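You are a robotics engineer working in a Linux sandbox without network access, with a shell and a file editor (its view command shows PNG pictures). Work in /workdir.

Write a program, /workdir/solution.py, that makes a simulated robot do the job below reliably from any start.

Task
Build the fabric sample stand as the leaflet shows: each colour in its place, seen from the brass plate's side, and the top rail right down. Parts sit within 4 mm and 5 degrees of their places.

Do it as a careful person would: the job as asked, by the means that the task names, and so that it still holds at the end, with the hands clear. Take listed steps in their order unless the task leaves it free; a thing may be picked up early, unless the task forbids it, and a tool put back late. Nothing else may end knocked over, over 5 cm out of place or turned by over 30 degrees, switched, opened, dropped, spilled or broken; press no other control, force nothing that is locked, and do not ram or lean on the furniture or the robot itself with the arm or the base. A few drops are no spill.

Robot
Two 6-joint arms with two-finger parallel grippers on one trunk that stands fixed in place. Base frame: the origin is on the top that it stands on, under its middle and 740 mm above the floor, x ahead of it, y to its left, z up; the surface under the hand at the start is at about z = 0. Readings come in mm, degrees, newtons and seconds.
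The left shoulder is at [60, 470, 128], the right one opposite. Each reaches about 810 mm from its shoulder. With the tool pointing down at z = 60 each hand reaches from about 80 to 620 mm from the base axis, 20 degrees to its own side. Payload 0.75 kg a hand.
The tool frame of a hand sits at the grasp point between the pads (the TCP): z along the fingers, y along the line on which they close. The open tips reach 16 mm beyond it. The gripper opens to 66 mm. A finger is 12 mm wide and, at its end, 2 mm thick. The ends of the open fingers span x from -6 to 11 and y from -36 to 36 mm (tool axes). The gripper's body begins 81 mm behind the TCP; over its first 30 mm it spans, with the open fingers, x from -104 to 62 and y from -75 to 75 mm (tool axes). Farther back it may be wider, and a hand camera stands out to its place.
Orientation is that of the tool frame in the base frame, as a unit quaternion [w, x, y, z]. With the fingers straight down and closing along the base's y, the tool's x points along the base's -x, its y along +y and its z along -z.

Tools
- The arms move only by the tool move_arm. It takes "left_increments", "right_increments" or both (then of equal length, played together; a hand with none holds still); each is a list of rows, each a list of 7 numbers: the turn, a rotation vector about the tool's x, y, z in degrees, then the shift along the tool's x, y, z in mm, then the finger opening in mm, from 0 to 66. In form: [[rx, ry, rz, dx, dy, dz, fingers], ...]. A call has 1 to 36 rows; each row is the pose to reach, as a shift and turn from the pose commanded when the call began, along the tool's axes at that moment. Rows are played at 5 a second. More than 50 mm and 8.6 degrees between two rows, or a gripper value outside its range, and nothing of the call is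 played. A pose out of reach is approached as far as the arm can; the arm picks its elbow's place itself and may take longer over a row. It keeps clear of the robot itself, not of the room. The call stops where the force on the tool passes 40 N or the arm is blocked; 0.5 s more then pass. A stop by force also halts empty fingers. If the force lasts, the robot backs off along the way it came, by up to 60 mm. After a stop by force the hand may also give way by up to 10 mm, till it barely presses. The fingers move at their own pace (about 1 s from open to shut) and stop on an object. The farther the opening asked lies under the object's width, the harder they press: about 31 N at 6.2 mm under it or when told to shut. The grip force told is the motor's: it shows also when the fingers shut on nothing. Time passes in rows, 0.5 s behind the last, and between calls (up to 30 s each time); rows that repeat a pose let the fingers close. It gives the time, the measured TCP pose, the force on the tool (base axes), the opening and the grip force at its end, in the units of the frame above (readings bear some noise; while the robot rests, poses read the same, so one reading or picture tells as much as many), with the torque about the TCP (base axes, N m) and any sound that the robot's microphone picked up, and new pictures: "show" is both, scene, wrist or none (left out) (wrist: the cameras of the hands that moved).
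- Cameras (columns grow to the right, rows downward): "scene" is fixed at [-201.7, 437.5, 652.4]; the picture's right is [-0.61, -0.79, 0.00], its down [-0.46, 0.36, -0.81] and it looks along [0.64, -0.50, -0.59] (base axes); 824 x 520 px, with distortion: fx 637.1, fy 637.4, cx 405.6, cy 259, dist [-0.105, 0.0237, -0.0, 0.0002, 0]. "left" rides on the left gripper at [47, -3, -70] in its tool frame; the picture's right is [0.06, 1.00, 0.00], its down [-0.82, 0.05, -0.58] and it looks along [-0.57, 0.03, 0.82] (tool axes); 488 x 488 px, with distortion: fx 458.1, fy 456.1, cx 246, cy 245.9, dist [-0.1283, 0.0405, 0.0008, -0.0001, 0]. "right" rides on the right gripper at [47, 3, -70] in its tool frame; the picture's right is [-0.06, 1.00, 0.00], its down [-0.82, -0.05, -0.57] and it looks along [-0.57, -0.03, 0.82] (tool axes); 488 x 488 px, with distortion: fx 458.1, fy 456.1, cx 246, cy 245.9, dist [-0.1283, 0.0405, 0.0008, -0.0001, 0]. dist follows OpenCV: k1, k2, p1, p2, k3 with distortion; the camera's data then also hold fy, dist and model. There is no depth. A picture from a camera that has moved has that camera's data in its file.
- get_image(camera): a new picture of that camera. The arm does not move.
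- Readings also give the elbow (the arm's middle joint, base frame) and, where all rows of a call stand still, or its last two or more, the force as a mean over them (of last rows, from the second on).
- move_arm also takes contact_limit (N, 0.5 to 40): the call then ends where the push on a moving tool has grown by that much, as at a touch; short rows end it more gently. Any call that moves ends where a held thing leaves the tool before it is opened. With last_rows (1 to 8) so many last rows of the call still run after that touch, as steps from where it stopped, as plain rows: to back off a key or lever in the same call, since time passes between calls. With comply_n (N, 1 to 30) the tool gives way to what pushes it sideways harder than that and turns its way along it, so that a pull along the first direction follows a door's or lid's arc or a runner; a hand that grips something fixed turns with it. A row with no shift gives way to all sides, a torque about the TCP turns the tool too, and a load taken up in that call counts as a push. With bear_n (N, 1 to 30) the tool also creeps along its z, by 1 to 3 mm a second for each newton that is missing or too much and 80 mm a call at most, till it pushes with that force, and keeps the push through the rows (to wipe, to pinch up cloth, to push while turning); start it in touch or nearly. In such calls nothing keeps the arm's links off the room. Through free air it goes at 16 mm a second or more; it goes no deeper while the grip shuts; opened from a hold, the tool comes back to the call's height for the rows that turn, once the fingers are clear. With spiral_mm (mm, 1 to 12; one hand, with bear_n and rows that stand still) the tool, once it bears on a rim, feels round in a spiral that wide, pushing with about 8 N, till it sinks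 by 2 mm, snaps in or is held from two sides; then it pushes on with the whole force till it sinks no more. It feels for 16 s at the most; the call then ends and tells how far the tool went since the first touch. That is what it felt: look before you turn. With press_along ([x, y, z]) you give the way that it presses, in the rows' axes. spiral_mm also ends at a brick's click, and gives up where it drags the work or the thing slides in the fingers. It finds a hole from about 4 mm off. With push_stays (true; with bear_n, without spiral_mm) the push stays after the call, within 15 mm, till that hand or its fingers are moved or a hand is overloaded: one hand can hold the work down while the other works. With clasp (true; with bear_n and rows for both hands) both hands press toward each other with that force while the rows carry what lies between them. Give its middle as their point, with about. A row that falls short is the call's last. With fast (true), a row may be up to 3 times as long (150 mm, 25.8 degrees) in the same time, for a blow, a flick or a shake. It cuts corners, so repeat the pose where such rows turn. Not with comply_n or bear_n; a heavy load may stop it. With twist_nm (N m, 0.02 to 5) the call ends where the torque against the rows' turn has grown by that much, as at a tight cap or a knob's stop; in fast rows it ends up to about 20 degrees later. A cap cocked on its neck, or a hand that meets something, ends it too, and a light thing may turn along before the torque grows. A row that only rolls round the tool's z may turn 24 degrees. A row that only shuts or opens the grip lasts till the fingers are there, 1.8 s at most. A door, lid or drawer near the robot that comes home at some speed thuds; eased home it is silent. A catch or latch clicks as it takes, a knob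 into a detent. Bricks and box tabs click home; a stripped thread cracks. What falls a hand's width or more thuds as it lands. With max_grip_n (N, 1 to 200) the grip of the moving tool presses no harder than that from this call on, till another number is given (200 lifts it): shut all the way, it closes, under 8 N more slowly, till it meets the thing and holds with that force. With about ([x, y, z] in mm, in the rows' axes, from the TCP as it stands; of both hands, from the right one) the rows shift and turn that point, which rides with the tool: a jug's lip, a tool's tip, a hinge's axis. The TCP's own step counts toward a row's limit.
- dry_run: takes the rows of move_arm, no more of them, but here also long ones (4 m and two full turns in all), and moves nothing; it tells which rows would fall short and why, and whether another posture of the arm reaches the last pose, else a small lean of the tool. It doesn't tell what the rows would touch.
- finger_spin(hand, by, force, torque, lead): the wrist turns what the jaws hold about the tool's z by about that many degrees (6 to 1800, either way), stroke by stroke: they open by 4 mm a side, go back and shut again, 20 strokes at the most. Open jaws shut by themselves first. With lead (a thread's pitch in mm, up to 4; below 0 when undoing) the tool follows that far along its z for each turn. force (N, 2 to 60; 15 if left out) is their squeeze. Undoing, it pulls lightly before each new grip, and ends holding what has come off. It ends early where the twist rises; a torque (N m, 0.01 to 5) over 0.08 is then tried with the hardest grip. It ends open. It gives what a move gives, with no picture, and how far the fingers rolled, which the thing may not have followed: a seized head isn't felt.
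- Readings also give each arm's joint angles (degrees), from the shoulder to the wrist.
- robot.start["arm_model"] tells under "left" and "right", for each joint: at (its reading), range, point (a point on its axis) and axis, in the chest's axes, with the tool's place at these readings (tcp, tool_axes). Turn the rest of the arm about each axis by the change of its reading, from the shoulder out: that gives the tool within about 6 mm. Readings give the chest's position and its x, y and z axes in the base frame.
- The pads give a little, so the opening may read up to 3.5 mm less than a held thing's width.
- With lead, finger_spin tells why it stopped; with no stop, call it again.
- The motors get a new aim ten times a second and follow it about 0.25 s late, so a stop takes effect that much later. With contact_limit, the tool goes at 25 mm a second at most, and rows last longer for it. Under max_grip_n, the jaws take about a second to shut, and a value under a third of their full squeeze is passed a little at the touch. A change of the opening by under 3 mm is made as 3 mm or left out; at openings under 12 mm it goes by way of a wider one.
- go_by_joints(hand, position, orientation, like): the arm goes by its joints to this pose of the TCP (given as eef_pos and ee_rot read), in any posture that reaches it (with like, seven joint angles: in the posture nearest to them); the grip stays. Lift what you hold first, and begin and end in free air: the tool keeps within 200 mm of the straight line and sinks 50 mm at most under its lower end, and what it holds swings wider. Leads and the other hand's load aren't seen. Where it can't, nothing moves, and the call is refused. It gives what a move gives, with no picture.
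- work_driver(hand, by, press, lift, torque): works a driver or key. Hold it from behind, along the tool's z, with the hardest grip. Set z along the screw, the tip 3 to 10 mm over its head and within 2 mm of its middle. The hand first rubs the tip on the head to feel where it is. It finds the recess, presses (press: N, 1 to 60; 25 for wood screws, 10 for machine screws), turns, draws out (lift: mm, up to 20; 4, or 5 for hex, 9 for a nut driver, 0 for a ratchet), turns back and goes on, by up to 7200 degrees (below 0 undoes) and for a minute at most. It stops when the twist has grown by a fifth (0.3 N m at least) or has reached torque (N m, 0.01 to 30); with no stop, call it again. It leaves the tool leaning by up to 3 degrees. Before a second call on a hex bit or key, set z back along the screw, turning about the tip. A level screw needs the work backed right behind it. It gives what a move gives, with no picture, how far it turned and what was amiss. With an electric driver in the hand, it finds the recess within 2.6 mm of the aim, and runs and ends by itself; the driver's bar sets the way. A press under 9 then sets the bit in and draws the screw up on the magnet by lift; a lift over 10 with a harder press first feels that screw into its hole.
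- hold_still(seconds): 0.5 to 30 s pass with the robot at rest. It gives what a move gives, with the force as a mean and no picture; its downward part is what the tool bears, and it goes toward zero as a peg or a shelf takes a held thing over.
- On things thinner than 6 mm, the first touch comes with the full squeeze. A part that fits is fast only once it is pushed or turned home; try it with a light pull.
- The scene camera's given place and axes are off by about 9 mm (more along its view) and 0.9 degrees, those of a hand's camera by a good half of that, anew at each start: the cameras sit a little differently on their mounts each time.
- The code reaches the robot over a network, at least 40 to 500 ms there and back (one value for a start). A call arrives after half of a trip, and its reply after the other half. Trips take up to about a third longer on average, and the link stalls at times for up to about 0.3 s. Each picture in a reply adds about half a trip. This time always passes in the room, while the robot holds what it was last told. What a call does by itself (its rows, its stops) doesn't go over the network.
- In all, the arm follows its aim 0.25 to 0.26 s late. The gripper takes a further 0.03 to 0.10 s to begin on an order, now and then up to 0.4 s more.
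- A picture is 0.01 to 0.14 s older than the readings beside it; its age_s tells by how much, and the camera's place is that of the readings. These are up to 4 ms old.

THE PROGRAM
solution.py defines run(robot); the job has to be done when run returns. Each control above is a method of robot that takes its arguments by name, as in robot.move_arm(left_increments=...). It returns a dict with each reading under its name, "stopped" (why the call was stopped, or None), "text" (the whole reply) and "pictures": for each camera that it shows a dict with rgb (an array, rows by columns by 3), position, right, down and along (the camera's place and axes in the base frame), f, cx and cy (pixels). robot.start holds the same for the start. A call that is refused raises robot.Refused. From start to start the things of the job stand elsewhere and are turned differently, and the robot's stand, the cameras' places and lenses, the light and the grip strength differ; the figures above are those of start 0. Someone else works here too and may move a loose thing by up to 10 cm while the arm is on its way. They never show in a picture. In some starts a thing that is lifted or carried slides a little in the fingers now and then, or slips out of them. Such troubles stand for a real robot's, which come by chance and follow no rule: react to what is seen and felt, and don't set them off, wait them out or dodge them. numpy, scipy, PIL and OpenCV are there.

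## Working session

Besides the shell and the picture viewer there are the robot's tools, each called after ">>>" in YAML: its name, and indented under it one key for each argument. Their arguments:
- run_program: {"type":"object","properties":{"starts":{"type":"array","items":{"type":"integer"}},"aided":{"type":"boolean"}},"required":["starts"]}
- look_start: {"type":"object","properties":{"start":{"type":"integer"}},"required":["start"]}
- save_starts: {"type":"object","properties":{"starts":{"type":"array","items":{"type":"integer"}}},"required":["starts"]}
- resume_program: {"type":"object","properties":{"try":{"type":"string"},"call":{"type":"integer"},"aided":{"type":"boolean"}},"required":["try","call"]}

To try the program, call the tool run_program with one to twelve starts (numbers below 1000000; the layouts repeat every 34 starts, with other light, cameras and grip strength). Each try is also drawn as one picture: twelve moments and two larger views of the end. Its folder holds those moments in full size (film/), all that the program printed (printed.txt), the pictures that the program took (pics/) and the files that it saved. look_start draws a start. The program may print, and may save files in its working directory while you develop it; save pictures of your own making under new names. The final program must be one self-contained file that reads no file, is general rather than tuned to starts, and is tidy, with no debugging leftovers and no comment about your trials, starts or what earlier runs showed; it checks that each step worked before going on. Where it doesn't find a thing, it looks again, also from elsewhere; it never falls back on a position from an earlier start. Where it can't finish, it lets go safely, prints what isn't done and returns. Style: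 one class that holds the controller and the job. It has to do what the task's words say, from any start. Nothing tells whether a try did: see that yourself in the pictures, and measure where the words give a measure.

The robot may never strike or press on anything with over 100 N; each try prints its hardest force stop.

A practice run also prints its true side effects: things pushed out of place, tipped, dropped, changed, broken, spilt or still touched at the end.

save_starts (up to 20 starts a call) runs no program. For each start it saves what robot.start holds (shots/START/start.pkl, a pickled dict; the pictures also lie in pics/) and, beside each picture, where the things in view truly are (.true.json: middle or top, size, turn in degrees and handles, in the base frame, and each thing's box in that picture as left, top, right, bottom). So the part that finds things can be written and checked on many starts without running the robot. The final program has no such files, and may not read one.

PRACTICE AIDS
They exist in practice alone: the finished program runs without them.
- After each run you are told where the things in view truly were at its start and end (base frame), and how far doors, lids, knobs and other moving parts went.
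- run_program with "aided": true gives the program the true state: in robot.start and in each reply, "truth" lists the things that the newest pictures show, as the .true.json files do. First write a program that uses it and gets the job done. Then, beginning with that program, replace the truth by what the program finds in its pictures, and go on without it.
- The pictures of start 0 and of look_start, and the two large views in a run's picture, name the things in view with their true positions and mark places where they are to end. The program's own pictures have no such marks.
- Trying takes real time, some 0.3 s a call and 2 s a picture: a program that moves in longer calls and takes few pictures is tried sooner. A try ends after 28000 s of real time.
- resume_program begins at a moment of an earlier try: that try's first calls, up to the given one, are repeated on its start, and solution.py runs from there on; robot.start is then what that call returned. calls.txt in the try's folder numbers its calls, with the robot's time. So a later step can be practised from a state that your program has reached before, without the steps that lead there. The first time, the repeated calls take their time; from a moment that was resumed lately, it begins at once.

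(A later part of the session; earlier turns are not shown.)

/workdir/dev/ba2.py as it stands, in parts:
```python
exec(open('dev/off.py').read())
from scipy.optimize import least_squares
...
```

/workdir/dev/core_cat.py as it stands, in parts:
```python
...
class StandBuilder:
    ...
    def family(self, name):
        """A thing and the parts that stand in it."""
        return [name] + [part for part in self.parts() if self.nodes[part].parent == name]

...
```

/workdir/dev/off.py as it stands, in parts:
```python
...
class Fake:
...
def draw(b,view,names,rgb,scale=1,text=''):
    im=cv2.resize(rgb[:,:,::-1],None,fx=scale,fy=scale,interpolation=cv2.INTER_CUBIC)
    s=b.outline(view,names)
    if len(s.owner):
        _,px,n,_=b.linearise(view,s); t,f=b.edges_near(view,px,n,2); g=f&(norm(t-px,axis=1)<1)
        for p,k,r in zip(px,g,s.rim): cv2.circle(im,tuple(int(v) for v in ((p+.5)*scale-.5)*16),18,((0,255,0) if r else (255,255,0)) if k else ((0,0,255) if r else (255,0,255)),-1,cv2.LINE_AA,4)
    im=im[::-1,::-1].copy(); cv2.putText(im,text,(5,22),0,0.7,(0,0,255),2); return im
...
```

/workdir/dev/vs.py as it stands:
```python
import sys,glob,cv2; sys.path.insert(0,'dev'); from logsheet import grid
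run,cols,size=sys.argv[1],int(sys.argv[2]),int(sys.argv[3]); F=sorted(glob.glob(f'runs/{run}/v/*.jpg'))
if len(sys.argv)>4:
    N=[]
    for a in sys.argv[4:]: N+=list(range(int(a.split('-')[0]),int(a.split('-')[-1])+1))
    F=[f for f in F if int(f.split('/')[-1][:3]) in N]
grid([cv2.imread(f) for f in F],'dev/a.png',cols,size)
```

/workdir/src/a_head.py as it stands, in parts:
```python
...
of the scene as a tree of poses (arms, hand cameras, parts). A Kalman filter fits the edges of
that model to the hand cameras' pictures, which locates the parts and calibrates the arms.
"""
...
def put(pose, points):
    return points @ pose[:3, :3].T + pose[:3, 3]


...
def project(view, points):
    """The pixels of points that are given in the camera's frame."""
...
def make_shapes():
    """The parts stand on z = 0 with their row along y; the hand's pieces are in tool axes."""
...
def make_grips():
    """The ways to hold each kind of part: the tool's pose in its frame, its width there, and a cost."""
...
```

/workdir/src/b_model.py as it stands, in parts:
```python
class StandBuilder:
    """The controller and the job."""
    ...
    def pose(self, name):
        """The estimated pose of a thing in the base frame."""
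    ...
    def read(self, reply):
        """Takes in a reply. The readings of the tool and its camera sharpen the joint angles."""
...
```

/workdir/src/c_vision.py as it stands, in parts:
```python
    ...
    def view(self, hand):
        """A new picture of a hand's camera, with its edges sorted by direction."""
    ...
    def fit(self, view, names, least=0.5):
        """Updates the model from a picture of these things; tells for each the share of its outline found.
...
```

>>> run_program:
  starts: [0,21,22]
  aided: true

```text
start 0: the program ran to its end; ended at 1231 s after 478 calls; force stops 0; side effects: none; picture: runs/016_start0/film.png
truly, at the start (base frame, mm): grooved post middle [587.0, 253.0, 81.0], turned -115.0 degrees; grooved post middle [567.0, 210.0, 81.0], turned -115.0 degrees; grooved post middle [547.0, 166.0, 81.0], turned -115.0 degrees; grooved post middle [527.0, 123.0, 81.0], turned -115.0 degrees; grooved post middle [507.0, 79.0, 81.0], turned -115.0 degrees; fabric tile middle [305.0, -394.0, 34.0], turned -111.0 degrees; fabric tile middle [375.0, 188.0, 34.0], turned -105.0 degrees; fabric tile middle [283.0, 213.0, 34.0], turned -105.0 degrees; fabric tile middle [394.0, -428.0, 34.0], turned -111.0 degrees; fabric tile middle [422.0, 176.0, 34.0], turned -105.0 degrees; fabric tile middle [350.0, -411.0, 34.0], turned -111.0 degrees; fabric tile middle [260.0, -378.0, 34.0], turned -111.0 degrees; fabric tile middle [329.0, 201.0, 34.0], turned -105.0 degrees; top rail middle [468.0, -137.0, 10.0], turned 85.0 degrees; sample stand base middle [335.0, -100.0, 17.0], turned -90.0 degrees; tile holder middle [352.0, 195.0, 10.0], turned -105.0 degrees
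truly, at the end (base frame, mm): grooved post middle [335.0, -236.0, 85.0], turned -90.0 degrees; grooved post middle [335.0, -168.0, 85.0], turned -90.0 degrees; grooved post middle [335.0, -100.0, 85.0], turned -90.0 degrees; grooved post middle [335.0, -32.0, 85.0], turned -90.0 degrees; grooved post middle [335.0, 36.0, 85.0], turned -90.0 degrees; fabric tile middle [335.0, 2.0, 62.0], turned -90.0 degrees; fabric tile middle [335.0, -65.0, 62.0], turned -90.0 degrees; fabric tile middle [335.0, -134.0, 62.0], turned -90.0 degrees; fabric tile middle [335.0, -202.0, 62.0], turned -89.0 degrees; fabric tile middle [335.0, 2.0, 119.0], turned -90.0 degrees; fabric tile middle [336.0, -65.0, 119.0], turned -90.0 degrees; fabric tile middle [335.0, -134.0, 119.0], turned -90.0 degrees; fabric tile middle [335.0, -201.0, 119.0], turned -90.0 degrees; top rail middle [335.0, -99.0, 159.0], turned 90.0 degrees; sample stand base middle [335.0, -100.0, 17.0], turned -90.0 degrees; sample stand leaflet middle [636.0, -208.0, 133.0], turned -89.0 degrees

start 21: the program ran to its end; ended at 399 s after 160 calls; force stops 0; side effects: stand post is still touched; picture: runs/016_start21/film.png
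truly, at the start (base frame, mm): grooved post middle [529.0, 385.0, 81.0], turned -107.0 degrees; grooved post middle [515.0, 339.0, 81.0], turned -107.0 degrees; grooved post middle [501.0, 293.0, 81.0], turned -107.0 degrees; grooved post middle [487.0, 247.0, 81.0], turned -107.0 degrees; grooved post middle [473.0, 202.0, 81.0], turned -107.0 degrees; fabric tile middle [292.0, -255.0, 34.0], turned -88.0 degrees; fabric tile middle [316.0, 249.0, 34.0], turned -96.0 degrees; fabric tile middle [221.0, 260.0, 34.0], turned -96.0 degrees; fabric tile middle [388.0, -252.0, 34.0], turned -88.0 degrees; fabric tile middle [364.0, 244.0, 34.0], turned -96.0 degrees; fabric tile middle [340.0, -254.0, 34.0], turned -88.0 degrees; fabric tile middle [244.0, -256.0, 34.0], turned -88.0 degrees; fabric tile middle [268.0, 255.0, 34.0], turned -96.0 degrees; top rail middle [474.0, -152.0, 10.0], turned -87.0 degrees; tile holder middle [316.0, -254.0, 10.0], turned -88.0 degrees; model vase middle [313.0, 572.0, 19.0], turned -90.0 degrees
truly, at the end (base frame, mm): grooved post middle [335.0, -136.0, 85.0], turned -90.0 degrees; grooved post middle [335.0, -68.0, 85.0], turned -90.0 degrees; grooved post middle [335.0, 0.0, 85.0], turned -90.0 degrees; grooved post middle [335.0, 71.0, 122.0], turned -92.0 degrees; grooved post middle [473.0, 202.0, 81.0], turned -107.0 degrees; fabric tile middle [292.0, -255.0, 34.0], turned -88.0 degrees; fabric tile middle [316.0, 249.0, 34.0], turned -96.0 degrees; fabric tile middle [221.0, 260.0, 34.0], turned -96.0 degrees; fabric tile middle [388.0, -252.0, 34.0], turned -88.0 degrees; fabric tile middle [364.0, 244.0, 34.0], turned -96.0 degrees; fabric tile middle [340.0, -254.0, 34.0], turned -88.0 degrees; fabric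 tile middle [244.0, -256.0, 34.0], turned -88.0 degrees; fabric tile middle [268.0, 255.0, 34.0], turned -96.0 degrees; top rail middle [474.0, -152.0, 10.0], turned -87.0 degrees; sample stand base middle [335.0, 0.0, 17.0], turned -90.0 degrees; tile holder middle [292.0, 252.0, 10.0], turned -96.0 degrees

start 22: the program ran to its end; ended at 753 s after 292 calls; force stops 0; side effects: none; picture: runs/016_start22/film.png
truly, at the start (base frame, mm): grooved post middle [515.0, 341.0, 81.0], turned -92.0 degrees; grooved post middle [513.0, 294.0, 81.0], turned -92.0 degrees; grooved post middle [511.0, 246.0, 81.0], turned -92.0 degrees; grooved post middle [509.0, 198.0, 81.0], turned -92.0 degrees; grooved post middle [507.0, 150.0, 81.0], turned -92.0 degrees; fabric tile middle [180.0, -293.0, 34.0], turned -86.0 degrees; fabric tile middle [231.0, 239.0, 34.0], turned -63.0 degrees; fabric tile middle [145.0, 195.0, 34.0], turned -63.0 degrees; fabric tile middle [276.0, -286.0, 34.0], turned -86.0 degrees; fabric tile middle [273.0, 261.0, 34.0], turned -63.0 degrees; fabric tile middle [228.0, -289.0, 34.0], turned -86.0 degrees; fabric tile middle [132.0, -297.0, 34.0], turned -86.0 degrees; fabric tile middle [188.0, 217.0, 34.0], turned -63.0 degrees; top rail middle [449.0, -245.0, 10.0], turned -97.0 degrees; sample stand base middle [335.0, -50.0, 17.0], turned -90.0 degrees; model vase middle [313.0, 522.0, 19.0], turned -90.0 degrees
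truly, at the end (base frame, mm): grooved post middle [335.0, -186.0, 85.0], turned -90.0 degrees; grooved post middle [335.0, -118.0, 85.0], turned -90.0 degrees; grooved post middle [335.0, -50.0, 85.0], turned -91.0 degrees; grooved post middle [335.0, 18.0, 85.0], turned -90.0 degrees; grooved post middle [335.0, 86.0, 85.0], turned -90.0 degrees; fabric tile middle [335.0, 52.0, 62.0], turned -89.0 degrees; fabric tile middle [335.0, -16.0, 62.0], turned -90.0 degrees; fabric tile middle [334.0, -83.0, 62.0], turned -90.0 degrees; fabric tile middle [335.0, -152.0, 62.0], turned -89.0 degrees; fabric tile middle [335.0, 52.0, 119.0], turned -90.0 degrees; fabric tile middle [335.0, -16.0, 119.0], turned -90.0 degrees; fabric tile middle [131.0, -297.0, 34.0], turned -86.0 degrees; fabric tile middle [188.0, 217.0, 34.0], turned -63.0 degrees; top rail middle [449.0, -245.0, 10.0], turned -97.0 degrees; tile holder middle [202.0, -292.0, 10.0], turned -86.0 degrees; tile holder middle [209.0, 228.0, 10.0], turned -63.0 degrees
```

```bash
cd /workdir; for s in 0 21 22; do echo == $s; tail -n 24 runs/016_start$s/out.txt | cut -c1-200; done; grep -h 'HEARD\|STOPPED\|NO ' runs/016_start*/out.txt
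```

```text
== 0
[456 t1179 c59]   slid [ 0.4 -0.  -0.5  0.1 -0.2 -0.3] [1.8, 2.7, 12.3] 10.9
[459 t1184 c59] fit 108 l {'base': 1.0, 'right tile 0': 0.94, 'right tile 1': 0.0, 'right tile 2': 0.5, 'right tile 3': 0.12, 'left tile 0': 0.0, 'left tile 1': 1.0, 'left tile 2': 0.0, 'left tile 3':
[459 t1184 c59] LEAVE left tile 1 True [-0.1 -0.  -0.5  0.1 -0.2 -0.1] est [ 337.  -204.1  118.3] [ 0.1 -0.1 -0.1] true ([335.0, -201.0, 119.0], -90.0, 0)
[459 t1184 c59] MARK left tile 1
[459 t1184 c59] PLAN rail right lean 0 [-0. -1.] to [ 337. -102.  147.    0.    0.    0.] fall 0
[461 t1190 c59] fit 109 r {'rail': 0.91} [-0.5 -1.  -0.8 -0.   0.   0. ]
[463 t1193 c59]   trim 0 [0.2 0.5 0.4] [-0.  -0.1  0.3]
[464 t1195 c59]   trim 0 [-0.3 -0.5  0.2] [ 0.  -0.2  0.2]
[466 t1200 c59] TAKE rail True 33.5 [-0.   1.6  2.5  0.3  0.   0. ]
[469 t1212 c60] fit 110 r {'rail': 1.0} [ 0.3  0.2 -0.9  0.5 -0.   0.2]
[471 t1219 c60] fit 111 l {'base': 1.0, 'right tile 0': 1.0, 'right tile 1': 0.88, 'right tile 2': 1.0, 'right tile 3': 1.0, 'left tile 0': 0.88, 'left tile 1': 0.92, 'left tile 2': 0.62, 'left tile 3
[471 t1219 c60] fit 111 l {'rail': 0.98} [-0.  -2.   0.3 -0.3  0.  -0. ]
[471 t1219 c60]   watch True rel [-1.  -2.3 30.4 -0.3  0.3  0.3] slip [ 0.3 -1.8 -0.5  0.1  0.   0.2] est [ 336.3 -104.4  187.8] [-0.3  0.4  0.4] true ([333.0, -101.0, 189.0], 90.0, 0)
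[472 t1221 c60]   slid [ 0.3 -0.2 15.  -0.2  0.2  0.1] [2.8, 1.8, 6.9] 33.5
[472 t1221 c60]   trim 0 [ 0.5 -0.2  0.4  0.1 -0.2 -0.3] [-0.2  0.2  0.1]
[473 t1222 c61] fit 112 l {'base': 0.96, 'right tile 0': 1.0, 'right tile 1': 0.88, 'right tile 2': 0.75, 'right tile 3': 1.0, 'left tile 0': 1.0, 'left tile 1': 1.0, 'left tile 2': 0.62, 'left tile 3
[473 t1222 c61] fit 112 l {'rail': 0.9} [-0.1  0.2 -0.3 -0.   0.  -0.1]
[473 t1222 c61]   watch True rel [ 0.  -0.  14.4 -0.2  0.2  0. ] slip [ 0.3 -1.7 -0.8  0.1  0.   0.1] est [ 337.3 -102.2  171.9] [-0.2  0.3  0.1] true ([335.0, -99.0, 173.0], 90.0, 0)
[473 t1222 c61]   trim 0 [ 0.2 -0.   0.  -0.  -0.  -1.1] [-0.2  0.2  0. ]
[474 t1224 c61]   slid [ 0.3  0.   0.9  0.3 -0.6  0.1] [13.5, 16.1, 8.2] 33.5
[475 t1226 c61]   slid [-0.3 -0.4  0.8  0.3 -0.3 -0.2] [-2.2, 0.8, 9.4] 33.5
[478 t1231 c61] fit 113 l {'base': 1.0, 'right tile 0': 1.0, 'right tile 1': 0.88, 'right tile 2': 0.75, 'right tile 3': 1.0, 'rail': 1.0, 'left tile 0': 1.0, 'left tile 1': 1.0, 'left tile 2': 0.62, 
[478 t1231 c61] LEAVE rail True [ 0.3 -0.2  0.4 -0.1  0.4 -0.2] est [ 337.6 -102.4  157.9] [-0.1  0.5 -0.2] true ([335.0, -99.0, 159.0], 90.0, 0)
[478 t1231 c61] MARK rail
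== 21
[147 t374 c37]   slid [-1.2 -0.2 42.1  0.2  0.1  0. ] [0.6, 1.3, -9.2] 18.9
[149 t378 c38] fit 44 r {'base': 0.71, 'post 2': 0.95, 'post 3': 0.93, 'post 4': 0.0} [-0.2 -0.3 -0.  -0.   0.  -0. ]
[149 t378 c38] fit 44 r {'post 1': 0.99} [-9.7  0.5  2.1  0.1  5.  -0.1]
[149 t378 c38]   watch True rel [-11.1  -0.6  46.2   0.1   5.   -0.1] slip [-20.2   1.    6.    0.5  10.6   0.6] est [325.5  68.2 130. ] [-0.1  5.1  0.3] true ([333.0, 70.0, 127.0], -92.0, 5)
[150 t380 c38]   slid [-0.2  0.2 26.3  0.   0.3 -0.3] [0.3, -2.8, 5.8] 18.9
[150 t380 c38]   trim 0 [-0.2  0.3 -0.7 -0.1  0.3 -0.7] [ 0.   0.3 -0.3]
[151 t381 c39] fit 45 r {'base': 0.74, 'post 2': 0.96, 'post 3': 0.98, 'post 4': 0.0} [ 0.  -0.   0.1  0.  -0.  -0. ]
[151 t381 c39] fit 45 r {'post 1': 0.99} [ 0.3  0.3  0.7  0.  -0.   0. ]
[151 t381 c39]   watch True rel [-0.   0.6 26.8  0.1  0.3 -0.3] slip [-19.8   1.    6.6   0.5  10.6   0.6] est [330.6  69.4 110.9] [-0.1  0.3  0.1] true ([338.0, 71.0, 107.0], -92.0, 3)
[151 t381 c39]   trim 0 [-0.1  0.7 -0.2  0.   0.7 -0.2] [ 0.1  0.3 -0.3]
[152 t383 c39]   slid [ 9.7 -3.7 25.8 -0.8 -1.9 -0.7] [2.8, -5.9, 18.9] 18.9
[153 t386 c39]   slid [-0.6 -0.5 41.5  0.1  0.1 -0.1] [0.8, -1.3, -8.6] 18.9
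[155 t389 c39] fit 46 r {'base': 0.65, 'post 2': 0.93, 'post 3': 1.0, 'post 4': 0.0} [-0.1 -0.1  0.1 -0.  -0.  -0. ]
[155 t389 c39] fit 46 r {'post 1': 0.92} [-12.9   0.6   2.3   0.1   6.6  -0.1]
[155 t389 c39]   watch True rel [-13.6  -0.7  45.1   0.    6.7  -0.2] slip [-32.1   1.2  11.2   0.6  17.2   0.5] est [325.2  68.2 128.6] [-0.2  6.7  0.2] true ([334.0, 70.0, 124.0], -93.0, 5)
[156 t392 c39]   slid [ 0.1 -1.3 28.8 -0.1 -0.1  0.1] [1.3, -1.5, 6.2] 18.9
[157 t393 c39]   trim 1 [-0.3  0.4 -0.2 -0.4  0.4 -0.2] [0.2 0.1 0.2]
[158 t394 c39] fit 47 r {'base': 0.68, 'post 2': 0.95, 'post 3': 1.0, 'post 4': 0.0} [-0.1  0.  -0.1 -0.   0.   0. ]
[158 t394 c39] fit 47 r {'post 1': 0.94} [ 0.7  0.3  0.7  0.  -0.3 -0. ]
[158 t394 c39]   watch True rel [ 0.4  0.6 27.5  0.2 -0.2  0.2] slip [-31.2   1.3  11.7   0.6  16.9   0.5] est [330.6  69.2 111.6] [ 0.1 -0.1  0.6] true ([339.0, 71.0, 107.0], -92.0, 5)
[158 t394 c39]   trim 0 [0.5 0.7 0.5 0.4 0.7 0.6] [ 0.2 -0.1  0.2]
[159 t396 c39]   slid [11.5 -4.4 26.5 -1.  -2.2 -0.8] [0.5, -7.4, 21.7] 18.9
[160 t399 c39]   slid [ 0.1 -0.3 41.1 -0.1 -0.1  0.1] [0.7, -0.1, -8.5] 18.9
[160 t399 c39] LEAVE post 1 False [ 0.1 -0.3 41.1 -0.1 -0.1  0.1] est [330.3  68.7 125.2] [-0.2 -0.1  0.5] true ([335.0, 71.0, 122.0], -92.0, 5)
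== 22
[267 t684 c38] MARK left tile 3
[267 t684 c39] PLAN right tile 2 right lean 20 [-0.  -0.9] to [341. -15.  90.  -0.   0.   0.] fall 11.0
[269 t693 c39] fit 69 r {'right rack': 1.0, 'right tile 0': 0.0, 'right tile 2': 1.0} [-0.8  0.   0.4  0.  -0.1 -0.1]
[271 t696 c39]   trim 0 [0.1 0.4 1.2] [-0.2 -0.1  0.1]
[272 t698 c39]   trim 0 [ 0.3 -0.2  1.2] [-0.1 -0.3  0.2]
[274 t703 c39] TAKE right tile 2 True 10.8 [ 0.  -0.2 -0.6 -0.   0.   0. ]
[278 t718 c39] fit 70 r {'right tile 2': 1.0} [-0.2 -1.1 -0.3 -0.6 -0.1 -0.2]
[280 t725 c39] fit 71 l {'base': 0.69, 'right tile 1': 0.0, 'right tile 3': 1.0, 'left tile 0': 1.0, 'left tile 2': 0.91, 'left tile 3': 1.0, 'post 0': 0.79, 'post 1': 0.78, 'post 2': 0.82, 'post 3': 
[280 t725 c39] fit 71 l {'right tile 2': 0.89} [0.  1.8 0.  0.6 0.  0. ]
[280 t725 c39]   watch True rel [ 0.7  0.4 88.5 -0.5 -0.1 -0. ] slip [-0.2  0.7 -0.2 -0.1 -0.1 -0.2] est [341.7 -13.6 207.1] [-0.7 -0.1  0.4] true ([336.0, -15.0, 206.0], -90.0, 1)
[281 t727 c39]   slid [-0.9  1.4 72.2 -0.   0.2  0.1] [15.8, 21.4, 7.8] 10.8
[282 t728 c39]   trim 1 [-0.1  0.1  0.3 -0.2  0.1  0.2] [-0.1  0.1  0.1]
[283 t729 c40] fit 72 l {'base': 0.69, 'right tile 1': 0.0, 'right tile 3': 1.0, 'left tile 0': 1.0, 'left tile 2': 0.9, 'left tile 3': 1.0, 'post 0': 0.79, 'post 1': 0.81, 'post 2': 0.85, 'post 3': 0
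[283 t729 c40] fit 72 l {'right tile 2': 0.94} [ 0.1 -0.6 -0.3  0.1 -0.   0. ]
[283 t729 c40]   watch True rel [ 0.  -0.9 72.  -0.   0.1  0.1] slip [-0.2  0.1 -0.5  0.  -0.1 -0.2] est [341.2 -15.3 190.7] [-0.2  0.1  0.6] true ([335.0, -17.0, 190.0], -90.0, 0)
[285 t732 c40]   trim 2 [ 0.2 -0.4 -1.6  0.2 -0.4 -1.6] [-0.   0.1 -0. ]
[286 t735 c40]   slid [-0.6  1.1 57.   0.4 -0.  -0. ] [14.0, 17.6, 6.5] 10.8
[287 t740 c40]   slid [-0.3  0.2 10.5  0.2  0.1 -0.1] [2.6, 2.7, 6.1] 10.8
[290 t745 c40] fit 73 l {'base': 0.72, 'right tile 1': 0.0, 'right tile 2': 0.94, 'right tile 3': 1.0, 'left tile 0': 1.0, 'left tile 2': 0.25, 'left tile 3': 1.0, 'post 0': 0.73, 'post 1': 0.67, 'pos
[290 t745 c40] LEAVE right tile 2 True [-0.1 -0.1 -0.3  0.  -0.1  0. ] est [340.9 -14.6 118.4] [-0.1 -0.1  0.5] true ([335.0, -16.0, 119.0], -90.0, 0)
[290 t745 c40] MARK right tile 2
[290 t745 c40] PLAN right tile 0 right lean 10 [-0. -1.] to [342. -83.  90.  -0.   0.   0.] fall 0.0
[292 t753 c40] fit 74 r {'right rack': 0.98, 'right tile 0': 0.49} [-0.5 -0.3 -0.1  0.   0.   0. ]
[292 t753 c40] TAKE right tile 0 False 65.7 [ -2.2   5.9 -60.6  -0.3   0.5   0. ]
```

View /workdir/runs/016_start0/film.png

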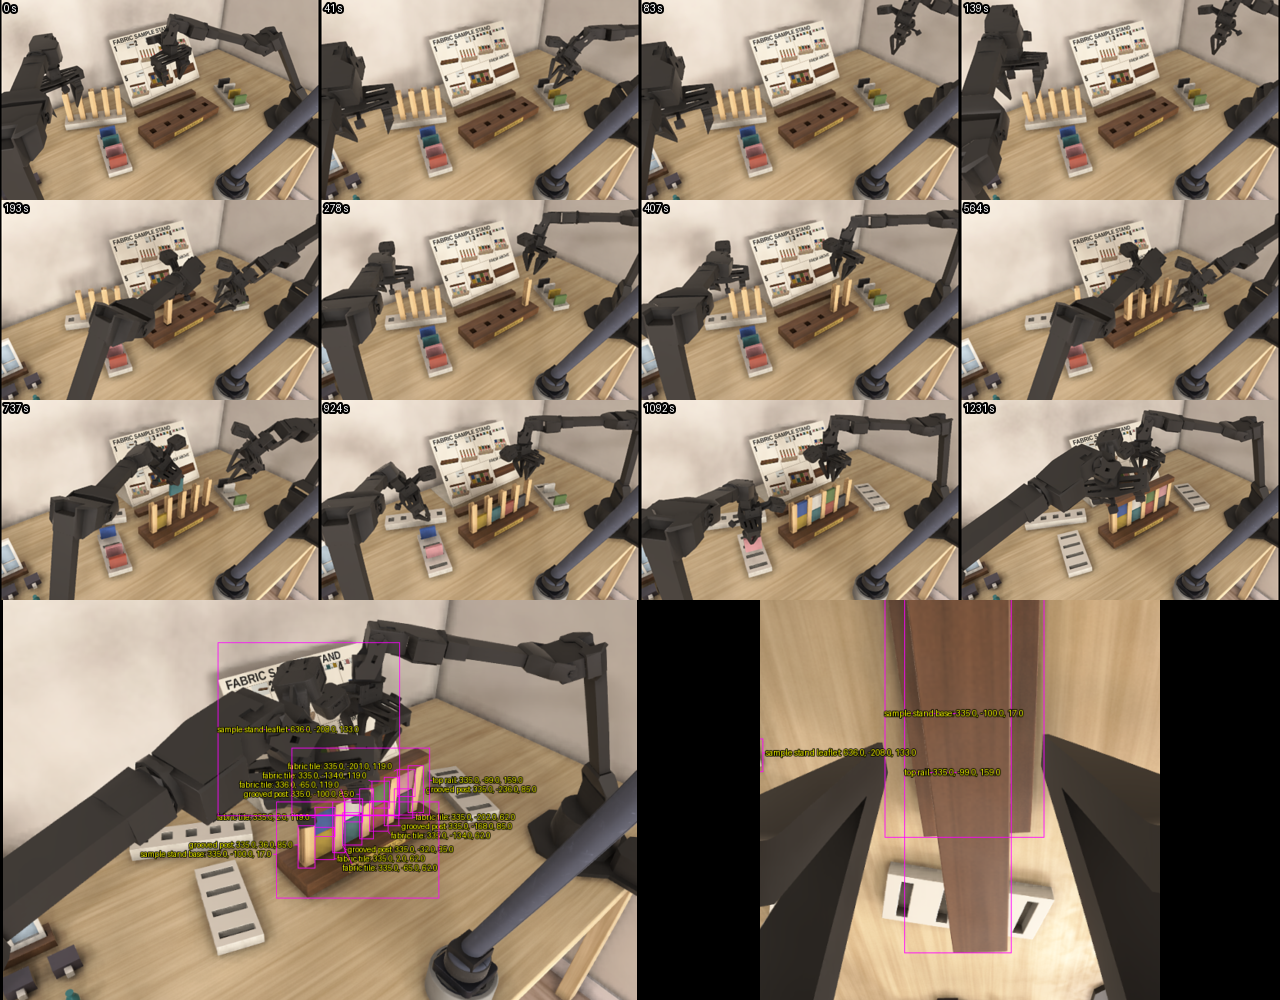

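```bash
cd /workdir && grep -n 'PLAN post 1' -A22 runs/016_start21/out.txt | cut -c1-230; python3 dev/vs.py 016_start21 4 440 38-45
```

```text
84:[119 t313 c34] PLAN post 1 left lean 25 [-0.9  0. ] to [330.  69.  11.  -0.   0.   0.] fall 0
85-[121 t321 c35] fit 38 l {'post rack': 0.38, 'post 0': 0.86, 'post 1': 0.94} [-0.2  0.1  1.   0.   0.1 -0.1]
86-[124 t325 c35]   trim 1 [-1.1  0.9 -0.3] [ 0.5  0.4 -0.1]
87-[125 t327 c35]   trim 0 [-0.   0.4  0.7] [-0.1  0.3  0. ]
88-[127 t332 c35] TAKE post 1 True 18.9 [-1.2 -0.  -0.7  0.   0.1  0. ]
89-[129 t340 c35] fit 39 l {'post 1': 0.86} [ 0.8  0.3  0.4  0.2 -0.5  0. ]
90-[131 t344 c36] fit 40 r {'base': 0.61, 'post 2': 0.95, 'post 3': 1.0, 'post 4': 0.0} [-0.3 -0.4  0.1 -0.   0.  -0. ]
91-[131 t344 c36] fit 40 r {'post 1': 0.99} [ 1.4  0.2 -0.7  0.  -0.3  0.5]
92-[131 t344 c36]   watch True rel [ 2.5 -1.  47.   0.1 -0.9  0.5] slip [ 2.2  0.5 -0.4  0.3 -0.8  0.4] est [331.5  67.9 131.1] [-0.1 -0.8  0.9] true ([338.0, 67.0, 131.0], -90.0, 0)
93-[132 t346 c36]   slid [ 0.3 -1.9 26.7 -0.3 -0.3 -0.1] [0.5, -2.2, 5.3] 18.9
94-[133 t348 c36]   trim 1 [-0.1 -0.7  0.6 -0.  -0.7  0.6] [-0.2 -0.2 -0.2]
95-[134 t349 c36] fit 41 r {'base': 0.6, 'post 2': 0.97, 'post 3': 1.0, 'post 4': 0.0} [-0.  -0.2 -0.  -0.   0.  -0. ]
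96-[134 t349 c36] fit 41 r {'post 1': 0.98} [-0.3 -0.  -0.3  0.   0.1  0.3]
97-[134 t349 c36]   watch True rel [-0.4 -0.4 27.4 -0.2 -0.1  0.1] slip [ 1.9  0.6 -0.6  0.3 -0.7  0.5] est [329.5  68.7 111.5] [-0.3 -0.1  0.5] true ([336.0, 68.0, 111.0], -90.0, 1)
98-[134 t349 c36]   trim 0 [-0.3 -0.4  0.4 -0.4 -0.4  0.4] [-0.2 -0.2  0.1]
99-[135 t352 c36]   slid [12.2 -3.3 22.4 -1.2 -2.  -0.1] [5.7, -10.9, 20.0] 18.9
100-[136 t355 c36]   slid [-0.4  0.1 42.8 -0.3  0.1  0.3] [1.2, 0.0, -8.4] 18.9
101-[138 t358 c37] fit 42 r {'base': 0.75, 'post 2': 0.94, 'post 3': 1.0, 'post 4': 0.0} [-0.2 -0.2 -0.2 -0.   0.1 -0. ]
102-[138 t358 c37] fit 42 r {'post 1': 0.98} [-12.6   0.4   3.5   0.1   6.3   0. ]
103-[138 t358 c37]   watch True rel [-13.2  -0.6  47.9  -0.4   6.3   0.2] slip [-10.8   0.8   2.8   0.4   5.6   0.6] est [325.   68.8 131.5] [-0.5  6.4  0.6] true ([332.0, 70.0, 129.0], -91.0, 6)
104-[139 t361 c37]   slid [ 0.6  0.5 27.7 -0.1  0.   0.1] [7.0, -16.8, 2.2] 18.9
105-[139 t361 c37]   trim 0 [0.6 0.5 0.8 0.6 0.5 0.7] [-0.1  0.   0.1]
106-[140 t362 c37] fit 43 r {'base': 0.72, 'post 2': 0.96, 'post 3': 1.0, 'post 4': 0.0} [-0.2  0.1 -0.1 -0.   0.   0. ]
```

View /workdir/dev/a.png

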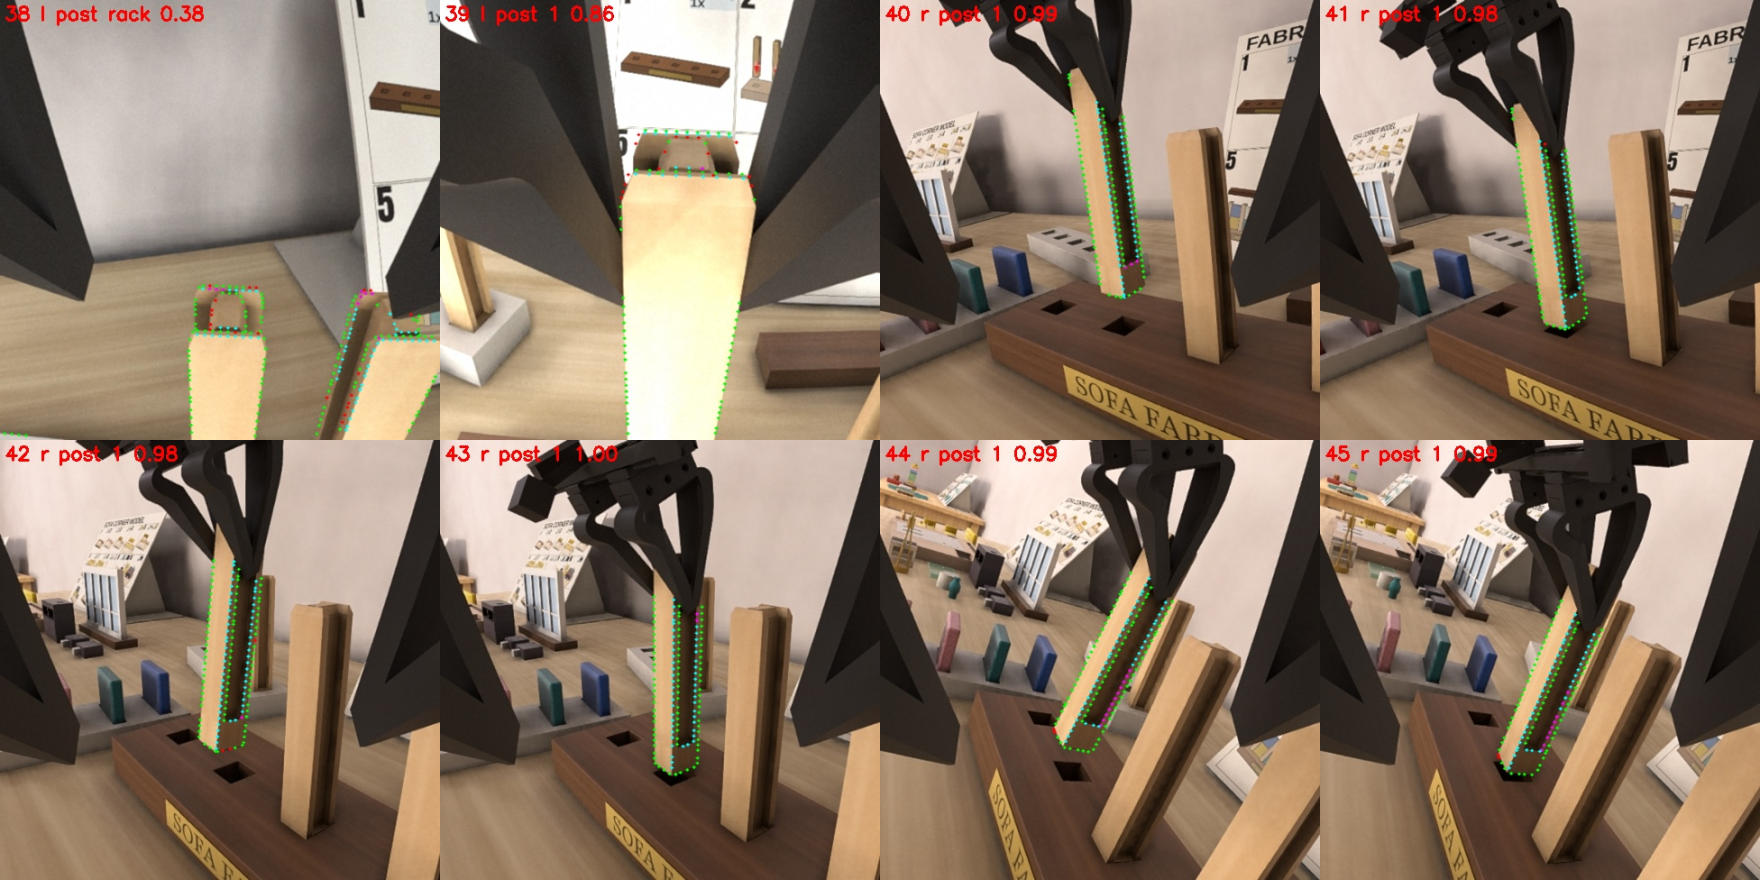

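```bash
cd /workdir && cat > dev/rv.py <<'EOF'
# replay one saved view
exec(open('dev/off.py').read())
SH=make_shapes()
def load(run,n):
    hand,rep,D=pickle.load(open(f'runs/{run}/v/{n:03d}.pkl','rb'))
    b=StandBuilder.__new__(StandBuilder); b.shapes=SH; b.grips=make_grips(); vars(b).update(D); b.robot=Fake(None); b.robot.next=rep
    return b,hand,b.view(hand),rep['pictures'][hand]['rgb']
def crop(b,v,im,P,scale,half=220):
    c=(v.size-1-project(v,put(inv(b.pose(v.eye)),np.array(P,float))))*scale; c=c.astype(int).clip(half,488*scale-half)
    return im[c[1]-half:c[1]+half,c[0]-half:c[0]+half].copy()
EOF
cat > dev/t7.py <<'EOF'
exec(open('dev/rv.py').read())
b,h,v,rgb=load('016_start21',41)
print(b.fit(v,b.family('base')),b.fit(v,['post 1']))
A=draw(b,v,b.family('base')+['post 1'],rgb,2)
P=b.pose('post 1')[:3,3]
g=(255*(rgb/255.)**0.6).astype(np.uint8)
B=crop(b,v,draw(b,v,b.family('base')+['post 1'],g,6),P,6,488)
cv2.imwrite('dev/a.png',np.hstack([A,B]))
EOF
python3 dev/t7.py; grep -c 'watch' runs/016_start*/out.txt; grep -c LEAVE runs/016_start*/out.txt;  grep -h -A1 'watch' runs/016_start0/out.txt runs/016_start22/out.txt | grep watch | awk 'NR%2==0' | sed 's/.*rel//; s/slip.*est/est/' | cut -c1-150
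```

```text
{'base': np.float64(0.6049382716049383), 'post 2': np.float64(0.9711538461538461), 'post 3': np.float64(1.0), 'post 4': np.float64(0.0)} {'post 1': np.float64(0.967741935483871)}
runs/016_start0/out.txt:38
runs/016_start21/out.txt:14
runs/016_start22/out.txt:22
runs/016_start0/out.txt:19
runs/016_start21/out.txt:4
runs/016_start22/out.txt:11
 [ 0.8 -0.6 28.  -0.1 -0.2  0.6] est [339.  -33.7 112.7] [-0.1 -0.1  0.7] true ([335.0, -33.0, 111.0], -89.0, 0)
 [-0.9  0.4 26.8  0.1  0.2 -0.4] est [ 338.2 -237.2  111.4] [ 0.1  0.3 -0.3] true ([335.0, -235.0, 111.0], -90.0, 0)
 [-0.8 -1.1 29.6 -0.2  0.2  0.4] est [337.5 -34.4 114.2] [-0.2  0.3  0.5] true ([334.0, -32.0, 113.0], -90.0, 0)
 [-0.9  0.7 25.5  0.1  0.  -0.1] est [ 337.4 -169.2  110.1] [ 0.2  0.1 -0. ] true ([335.0, -167.0, 109.0], -90.0, 0)
 [-0.5  2.8 25.6  0.5  0.3  0.5] est [337.9 -31.6 110.2] [0.6 0.4 0.5] true ([335.0, -30.0, 109.0], -90.0, 1)
 [-0.6 -0.2 26.8  0.1 -0.1  0.1] est [ 337.3 -102.   111.4] [0.1 0.  0.1] true ([335.0, -100.0, 111.0], -90.0, 0)
 [-0.   0.6 27.8  0.  -0.1  0.4] est [337.7 -33.3 112.4] [ 0.  -0.   0.3] true ([335.0, -31.0, 111.0], -90.0, 1)
 [ 0.3 -0.2 27.2 -0.2 -0.3  0.2] est [337.7  34.1 111.8] [-0.1 -0.2  0.2] true ([335.0, 36.0, 111.0], -90.0, 1)
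 [ -0.8  -0.  125.9  -0.    0.3   0.3] est [337.3  -0.1 188. ] [-0.   0.4  0.2] true ([334.0, 3.0, 188.0], -90.0, 0)
 [ -0.1   0.8 128.8  -0.7  -0.2  -0. ] est [337.7 -67.  190.8] [-0.7 -0.1 -0. ] true ([336.0, -65.0, 189.0], -91.0, 1)
 [-0.   0.4  4.8  0.  -0.  -0.1] est [209.3   0.4  33.3] [ 0.  -0.  -0.1] true ([207.0, 1.0, 32.0], -91.0, 0)
 [ -0.6   0.3 127.7   0.    0.1   0.2] est [ 337.  -135.8  189.7] [0.1 0.2 0.2] true ([334.0, -132.0, 190.0], -90.0, 1)
 [  0.5   1.4 129.9   0.5  -0.3  -0. ] est [ 337.8 -203.1  191.8] [ 0.6 -0.2  0. ] true ([335.0, -200.0, 192.0], -90.0, 0)
 [-0.7  0.5 70.1  0.3  0.2 -0.2] est [336.8   0.1 189.1] [ 0.3  0.3 -0.2] true ([335.0, 2.0, 188.0], -91.0, 0)
 [-0.2 -0.1 72.8  0.1  0.2  0.3] est [337.2 -68.4 191.8] [0.1 0.3 0.3] true ([335.0, -65.0, 192.0], -90.0, 0)
 [ 0.1  0.6 70.7  0.3  0.  -0.1] est [ 337.5 -135.8  189.6] [ 0.3  0.1 -0. ] true ([335.0, -131.0, 190.0], -90.0, 1)
 [0.3 0.6 2.8 0.1 0.1 0.1] est [209.7   0.5  31.3] [0.1 0.1 0.1] true ([208.0, 2.0, 30.0], -90.0, 1)
 [-0.7 -0.4 70.8 -0.3  0.2 -0. ] est [ 336.7 -204.3  189.6] [-0.3  0.3  0. ] true ([334.0, -200.0, 190.0], -90.0, 1)
 [ 0.  -0.  14.4 -0.2  0.2  0. ] est [ 337.3 -102.2  171.9] [-0.2  0.3  0.1] true ([335.0, -99.0, 173.0], 90.0, 0)
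 [ 0.4 -1.2 26.  -0.9  0.1  0.2] est [ 342.9 -184.   110.9] [-1.   0.1  0.6] true ([336.0, -185.0, 109.0], -90.0, 1)
 [ 1.2 -1.2 26.9 -0.4 -0.3  0.2] est [ 341.9 -116.8  111.7] [-0.4 -0.2  0.5] true ([336.0, -118.0, 111.0], -91.0, 1)
 [-0.4  0.2 26.8  0.3  0.2  0.4] est [340.2 -48.4 111.5] [0.2 0.2 0.8] true ([335.0, -49.0, 110.0], -91.0, 0)
 [-0.5  0.3 26.5 -0.   0.   0.1] est [339.3  20.1 111. ] [-0.1  0.1  0.5] true ([334.0, 19.0, 110.0], -91.0, 0)
 [-0.3 -0.1 26.2 -0.1 -0.   0.5] est [339.   87.8 110.6] [-0.2  0.   0.9] true ([334.0, 86.0, 110.0], -90.0, 0)
 [ -0.1  -0.9 127.6  -0.5   0.3   0. ] est [340.2  53.1 189.3] [-0.6  0.3  0.4] true ([336.0, 51.0, 188.0], -90.0, 1)
 [ -0.7   0.9 124.6   0.6   0.4  -0.1] est [340.2 -13.7 186.4] [0.5 0.4 0.3] true ([335.0, -15.0, 185.0], -91.0, 1)
 [  0.1  -0.6 127.2   0.    0.1   0.1] est [341.6 -83.  189.1] [-0.1  0.2  0.5] true ([335.0, -83.0, 188.0], -90.0, 0)
 [ -0.6  -0.7 128.2   0.2   0.    0.3] est [ 341.5 -151.2  190.2] [0.1 0.  0.7] true ([335.0, -152.0, 189.0], -90.0, 0)
 [ 0.2 -0.8 70.3  0.1  0.1 -0.2] est [340.8  52.9 188.8] [-0.1  0.1  0.2] true ([336.0, 51.0, 188.0], -91.0, 0)
 [ 0.  -0.9 72.  -0.   0.1  0.1] est [341.2 -15.3 190.7] [-0.2  0.1  0.6] true ([335.0, -17.0, 190.0], -90.0, 0)
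```

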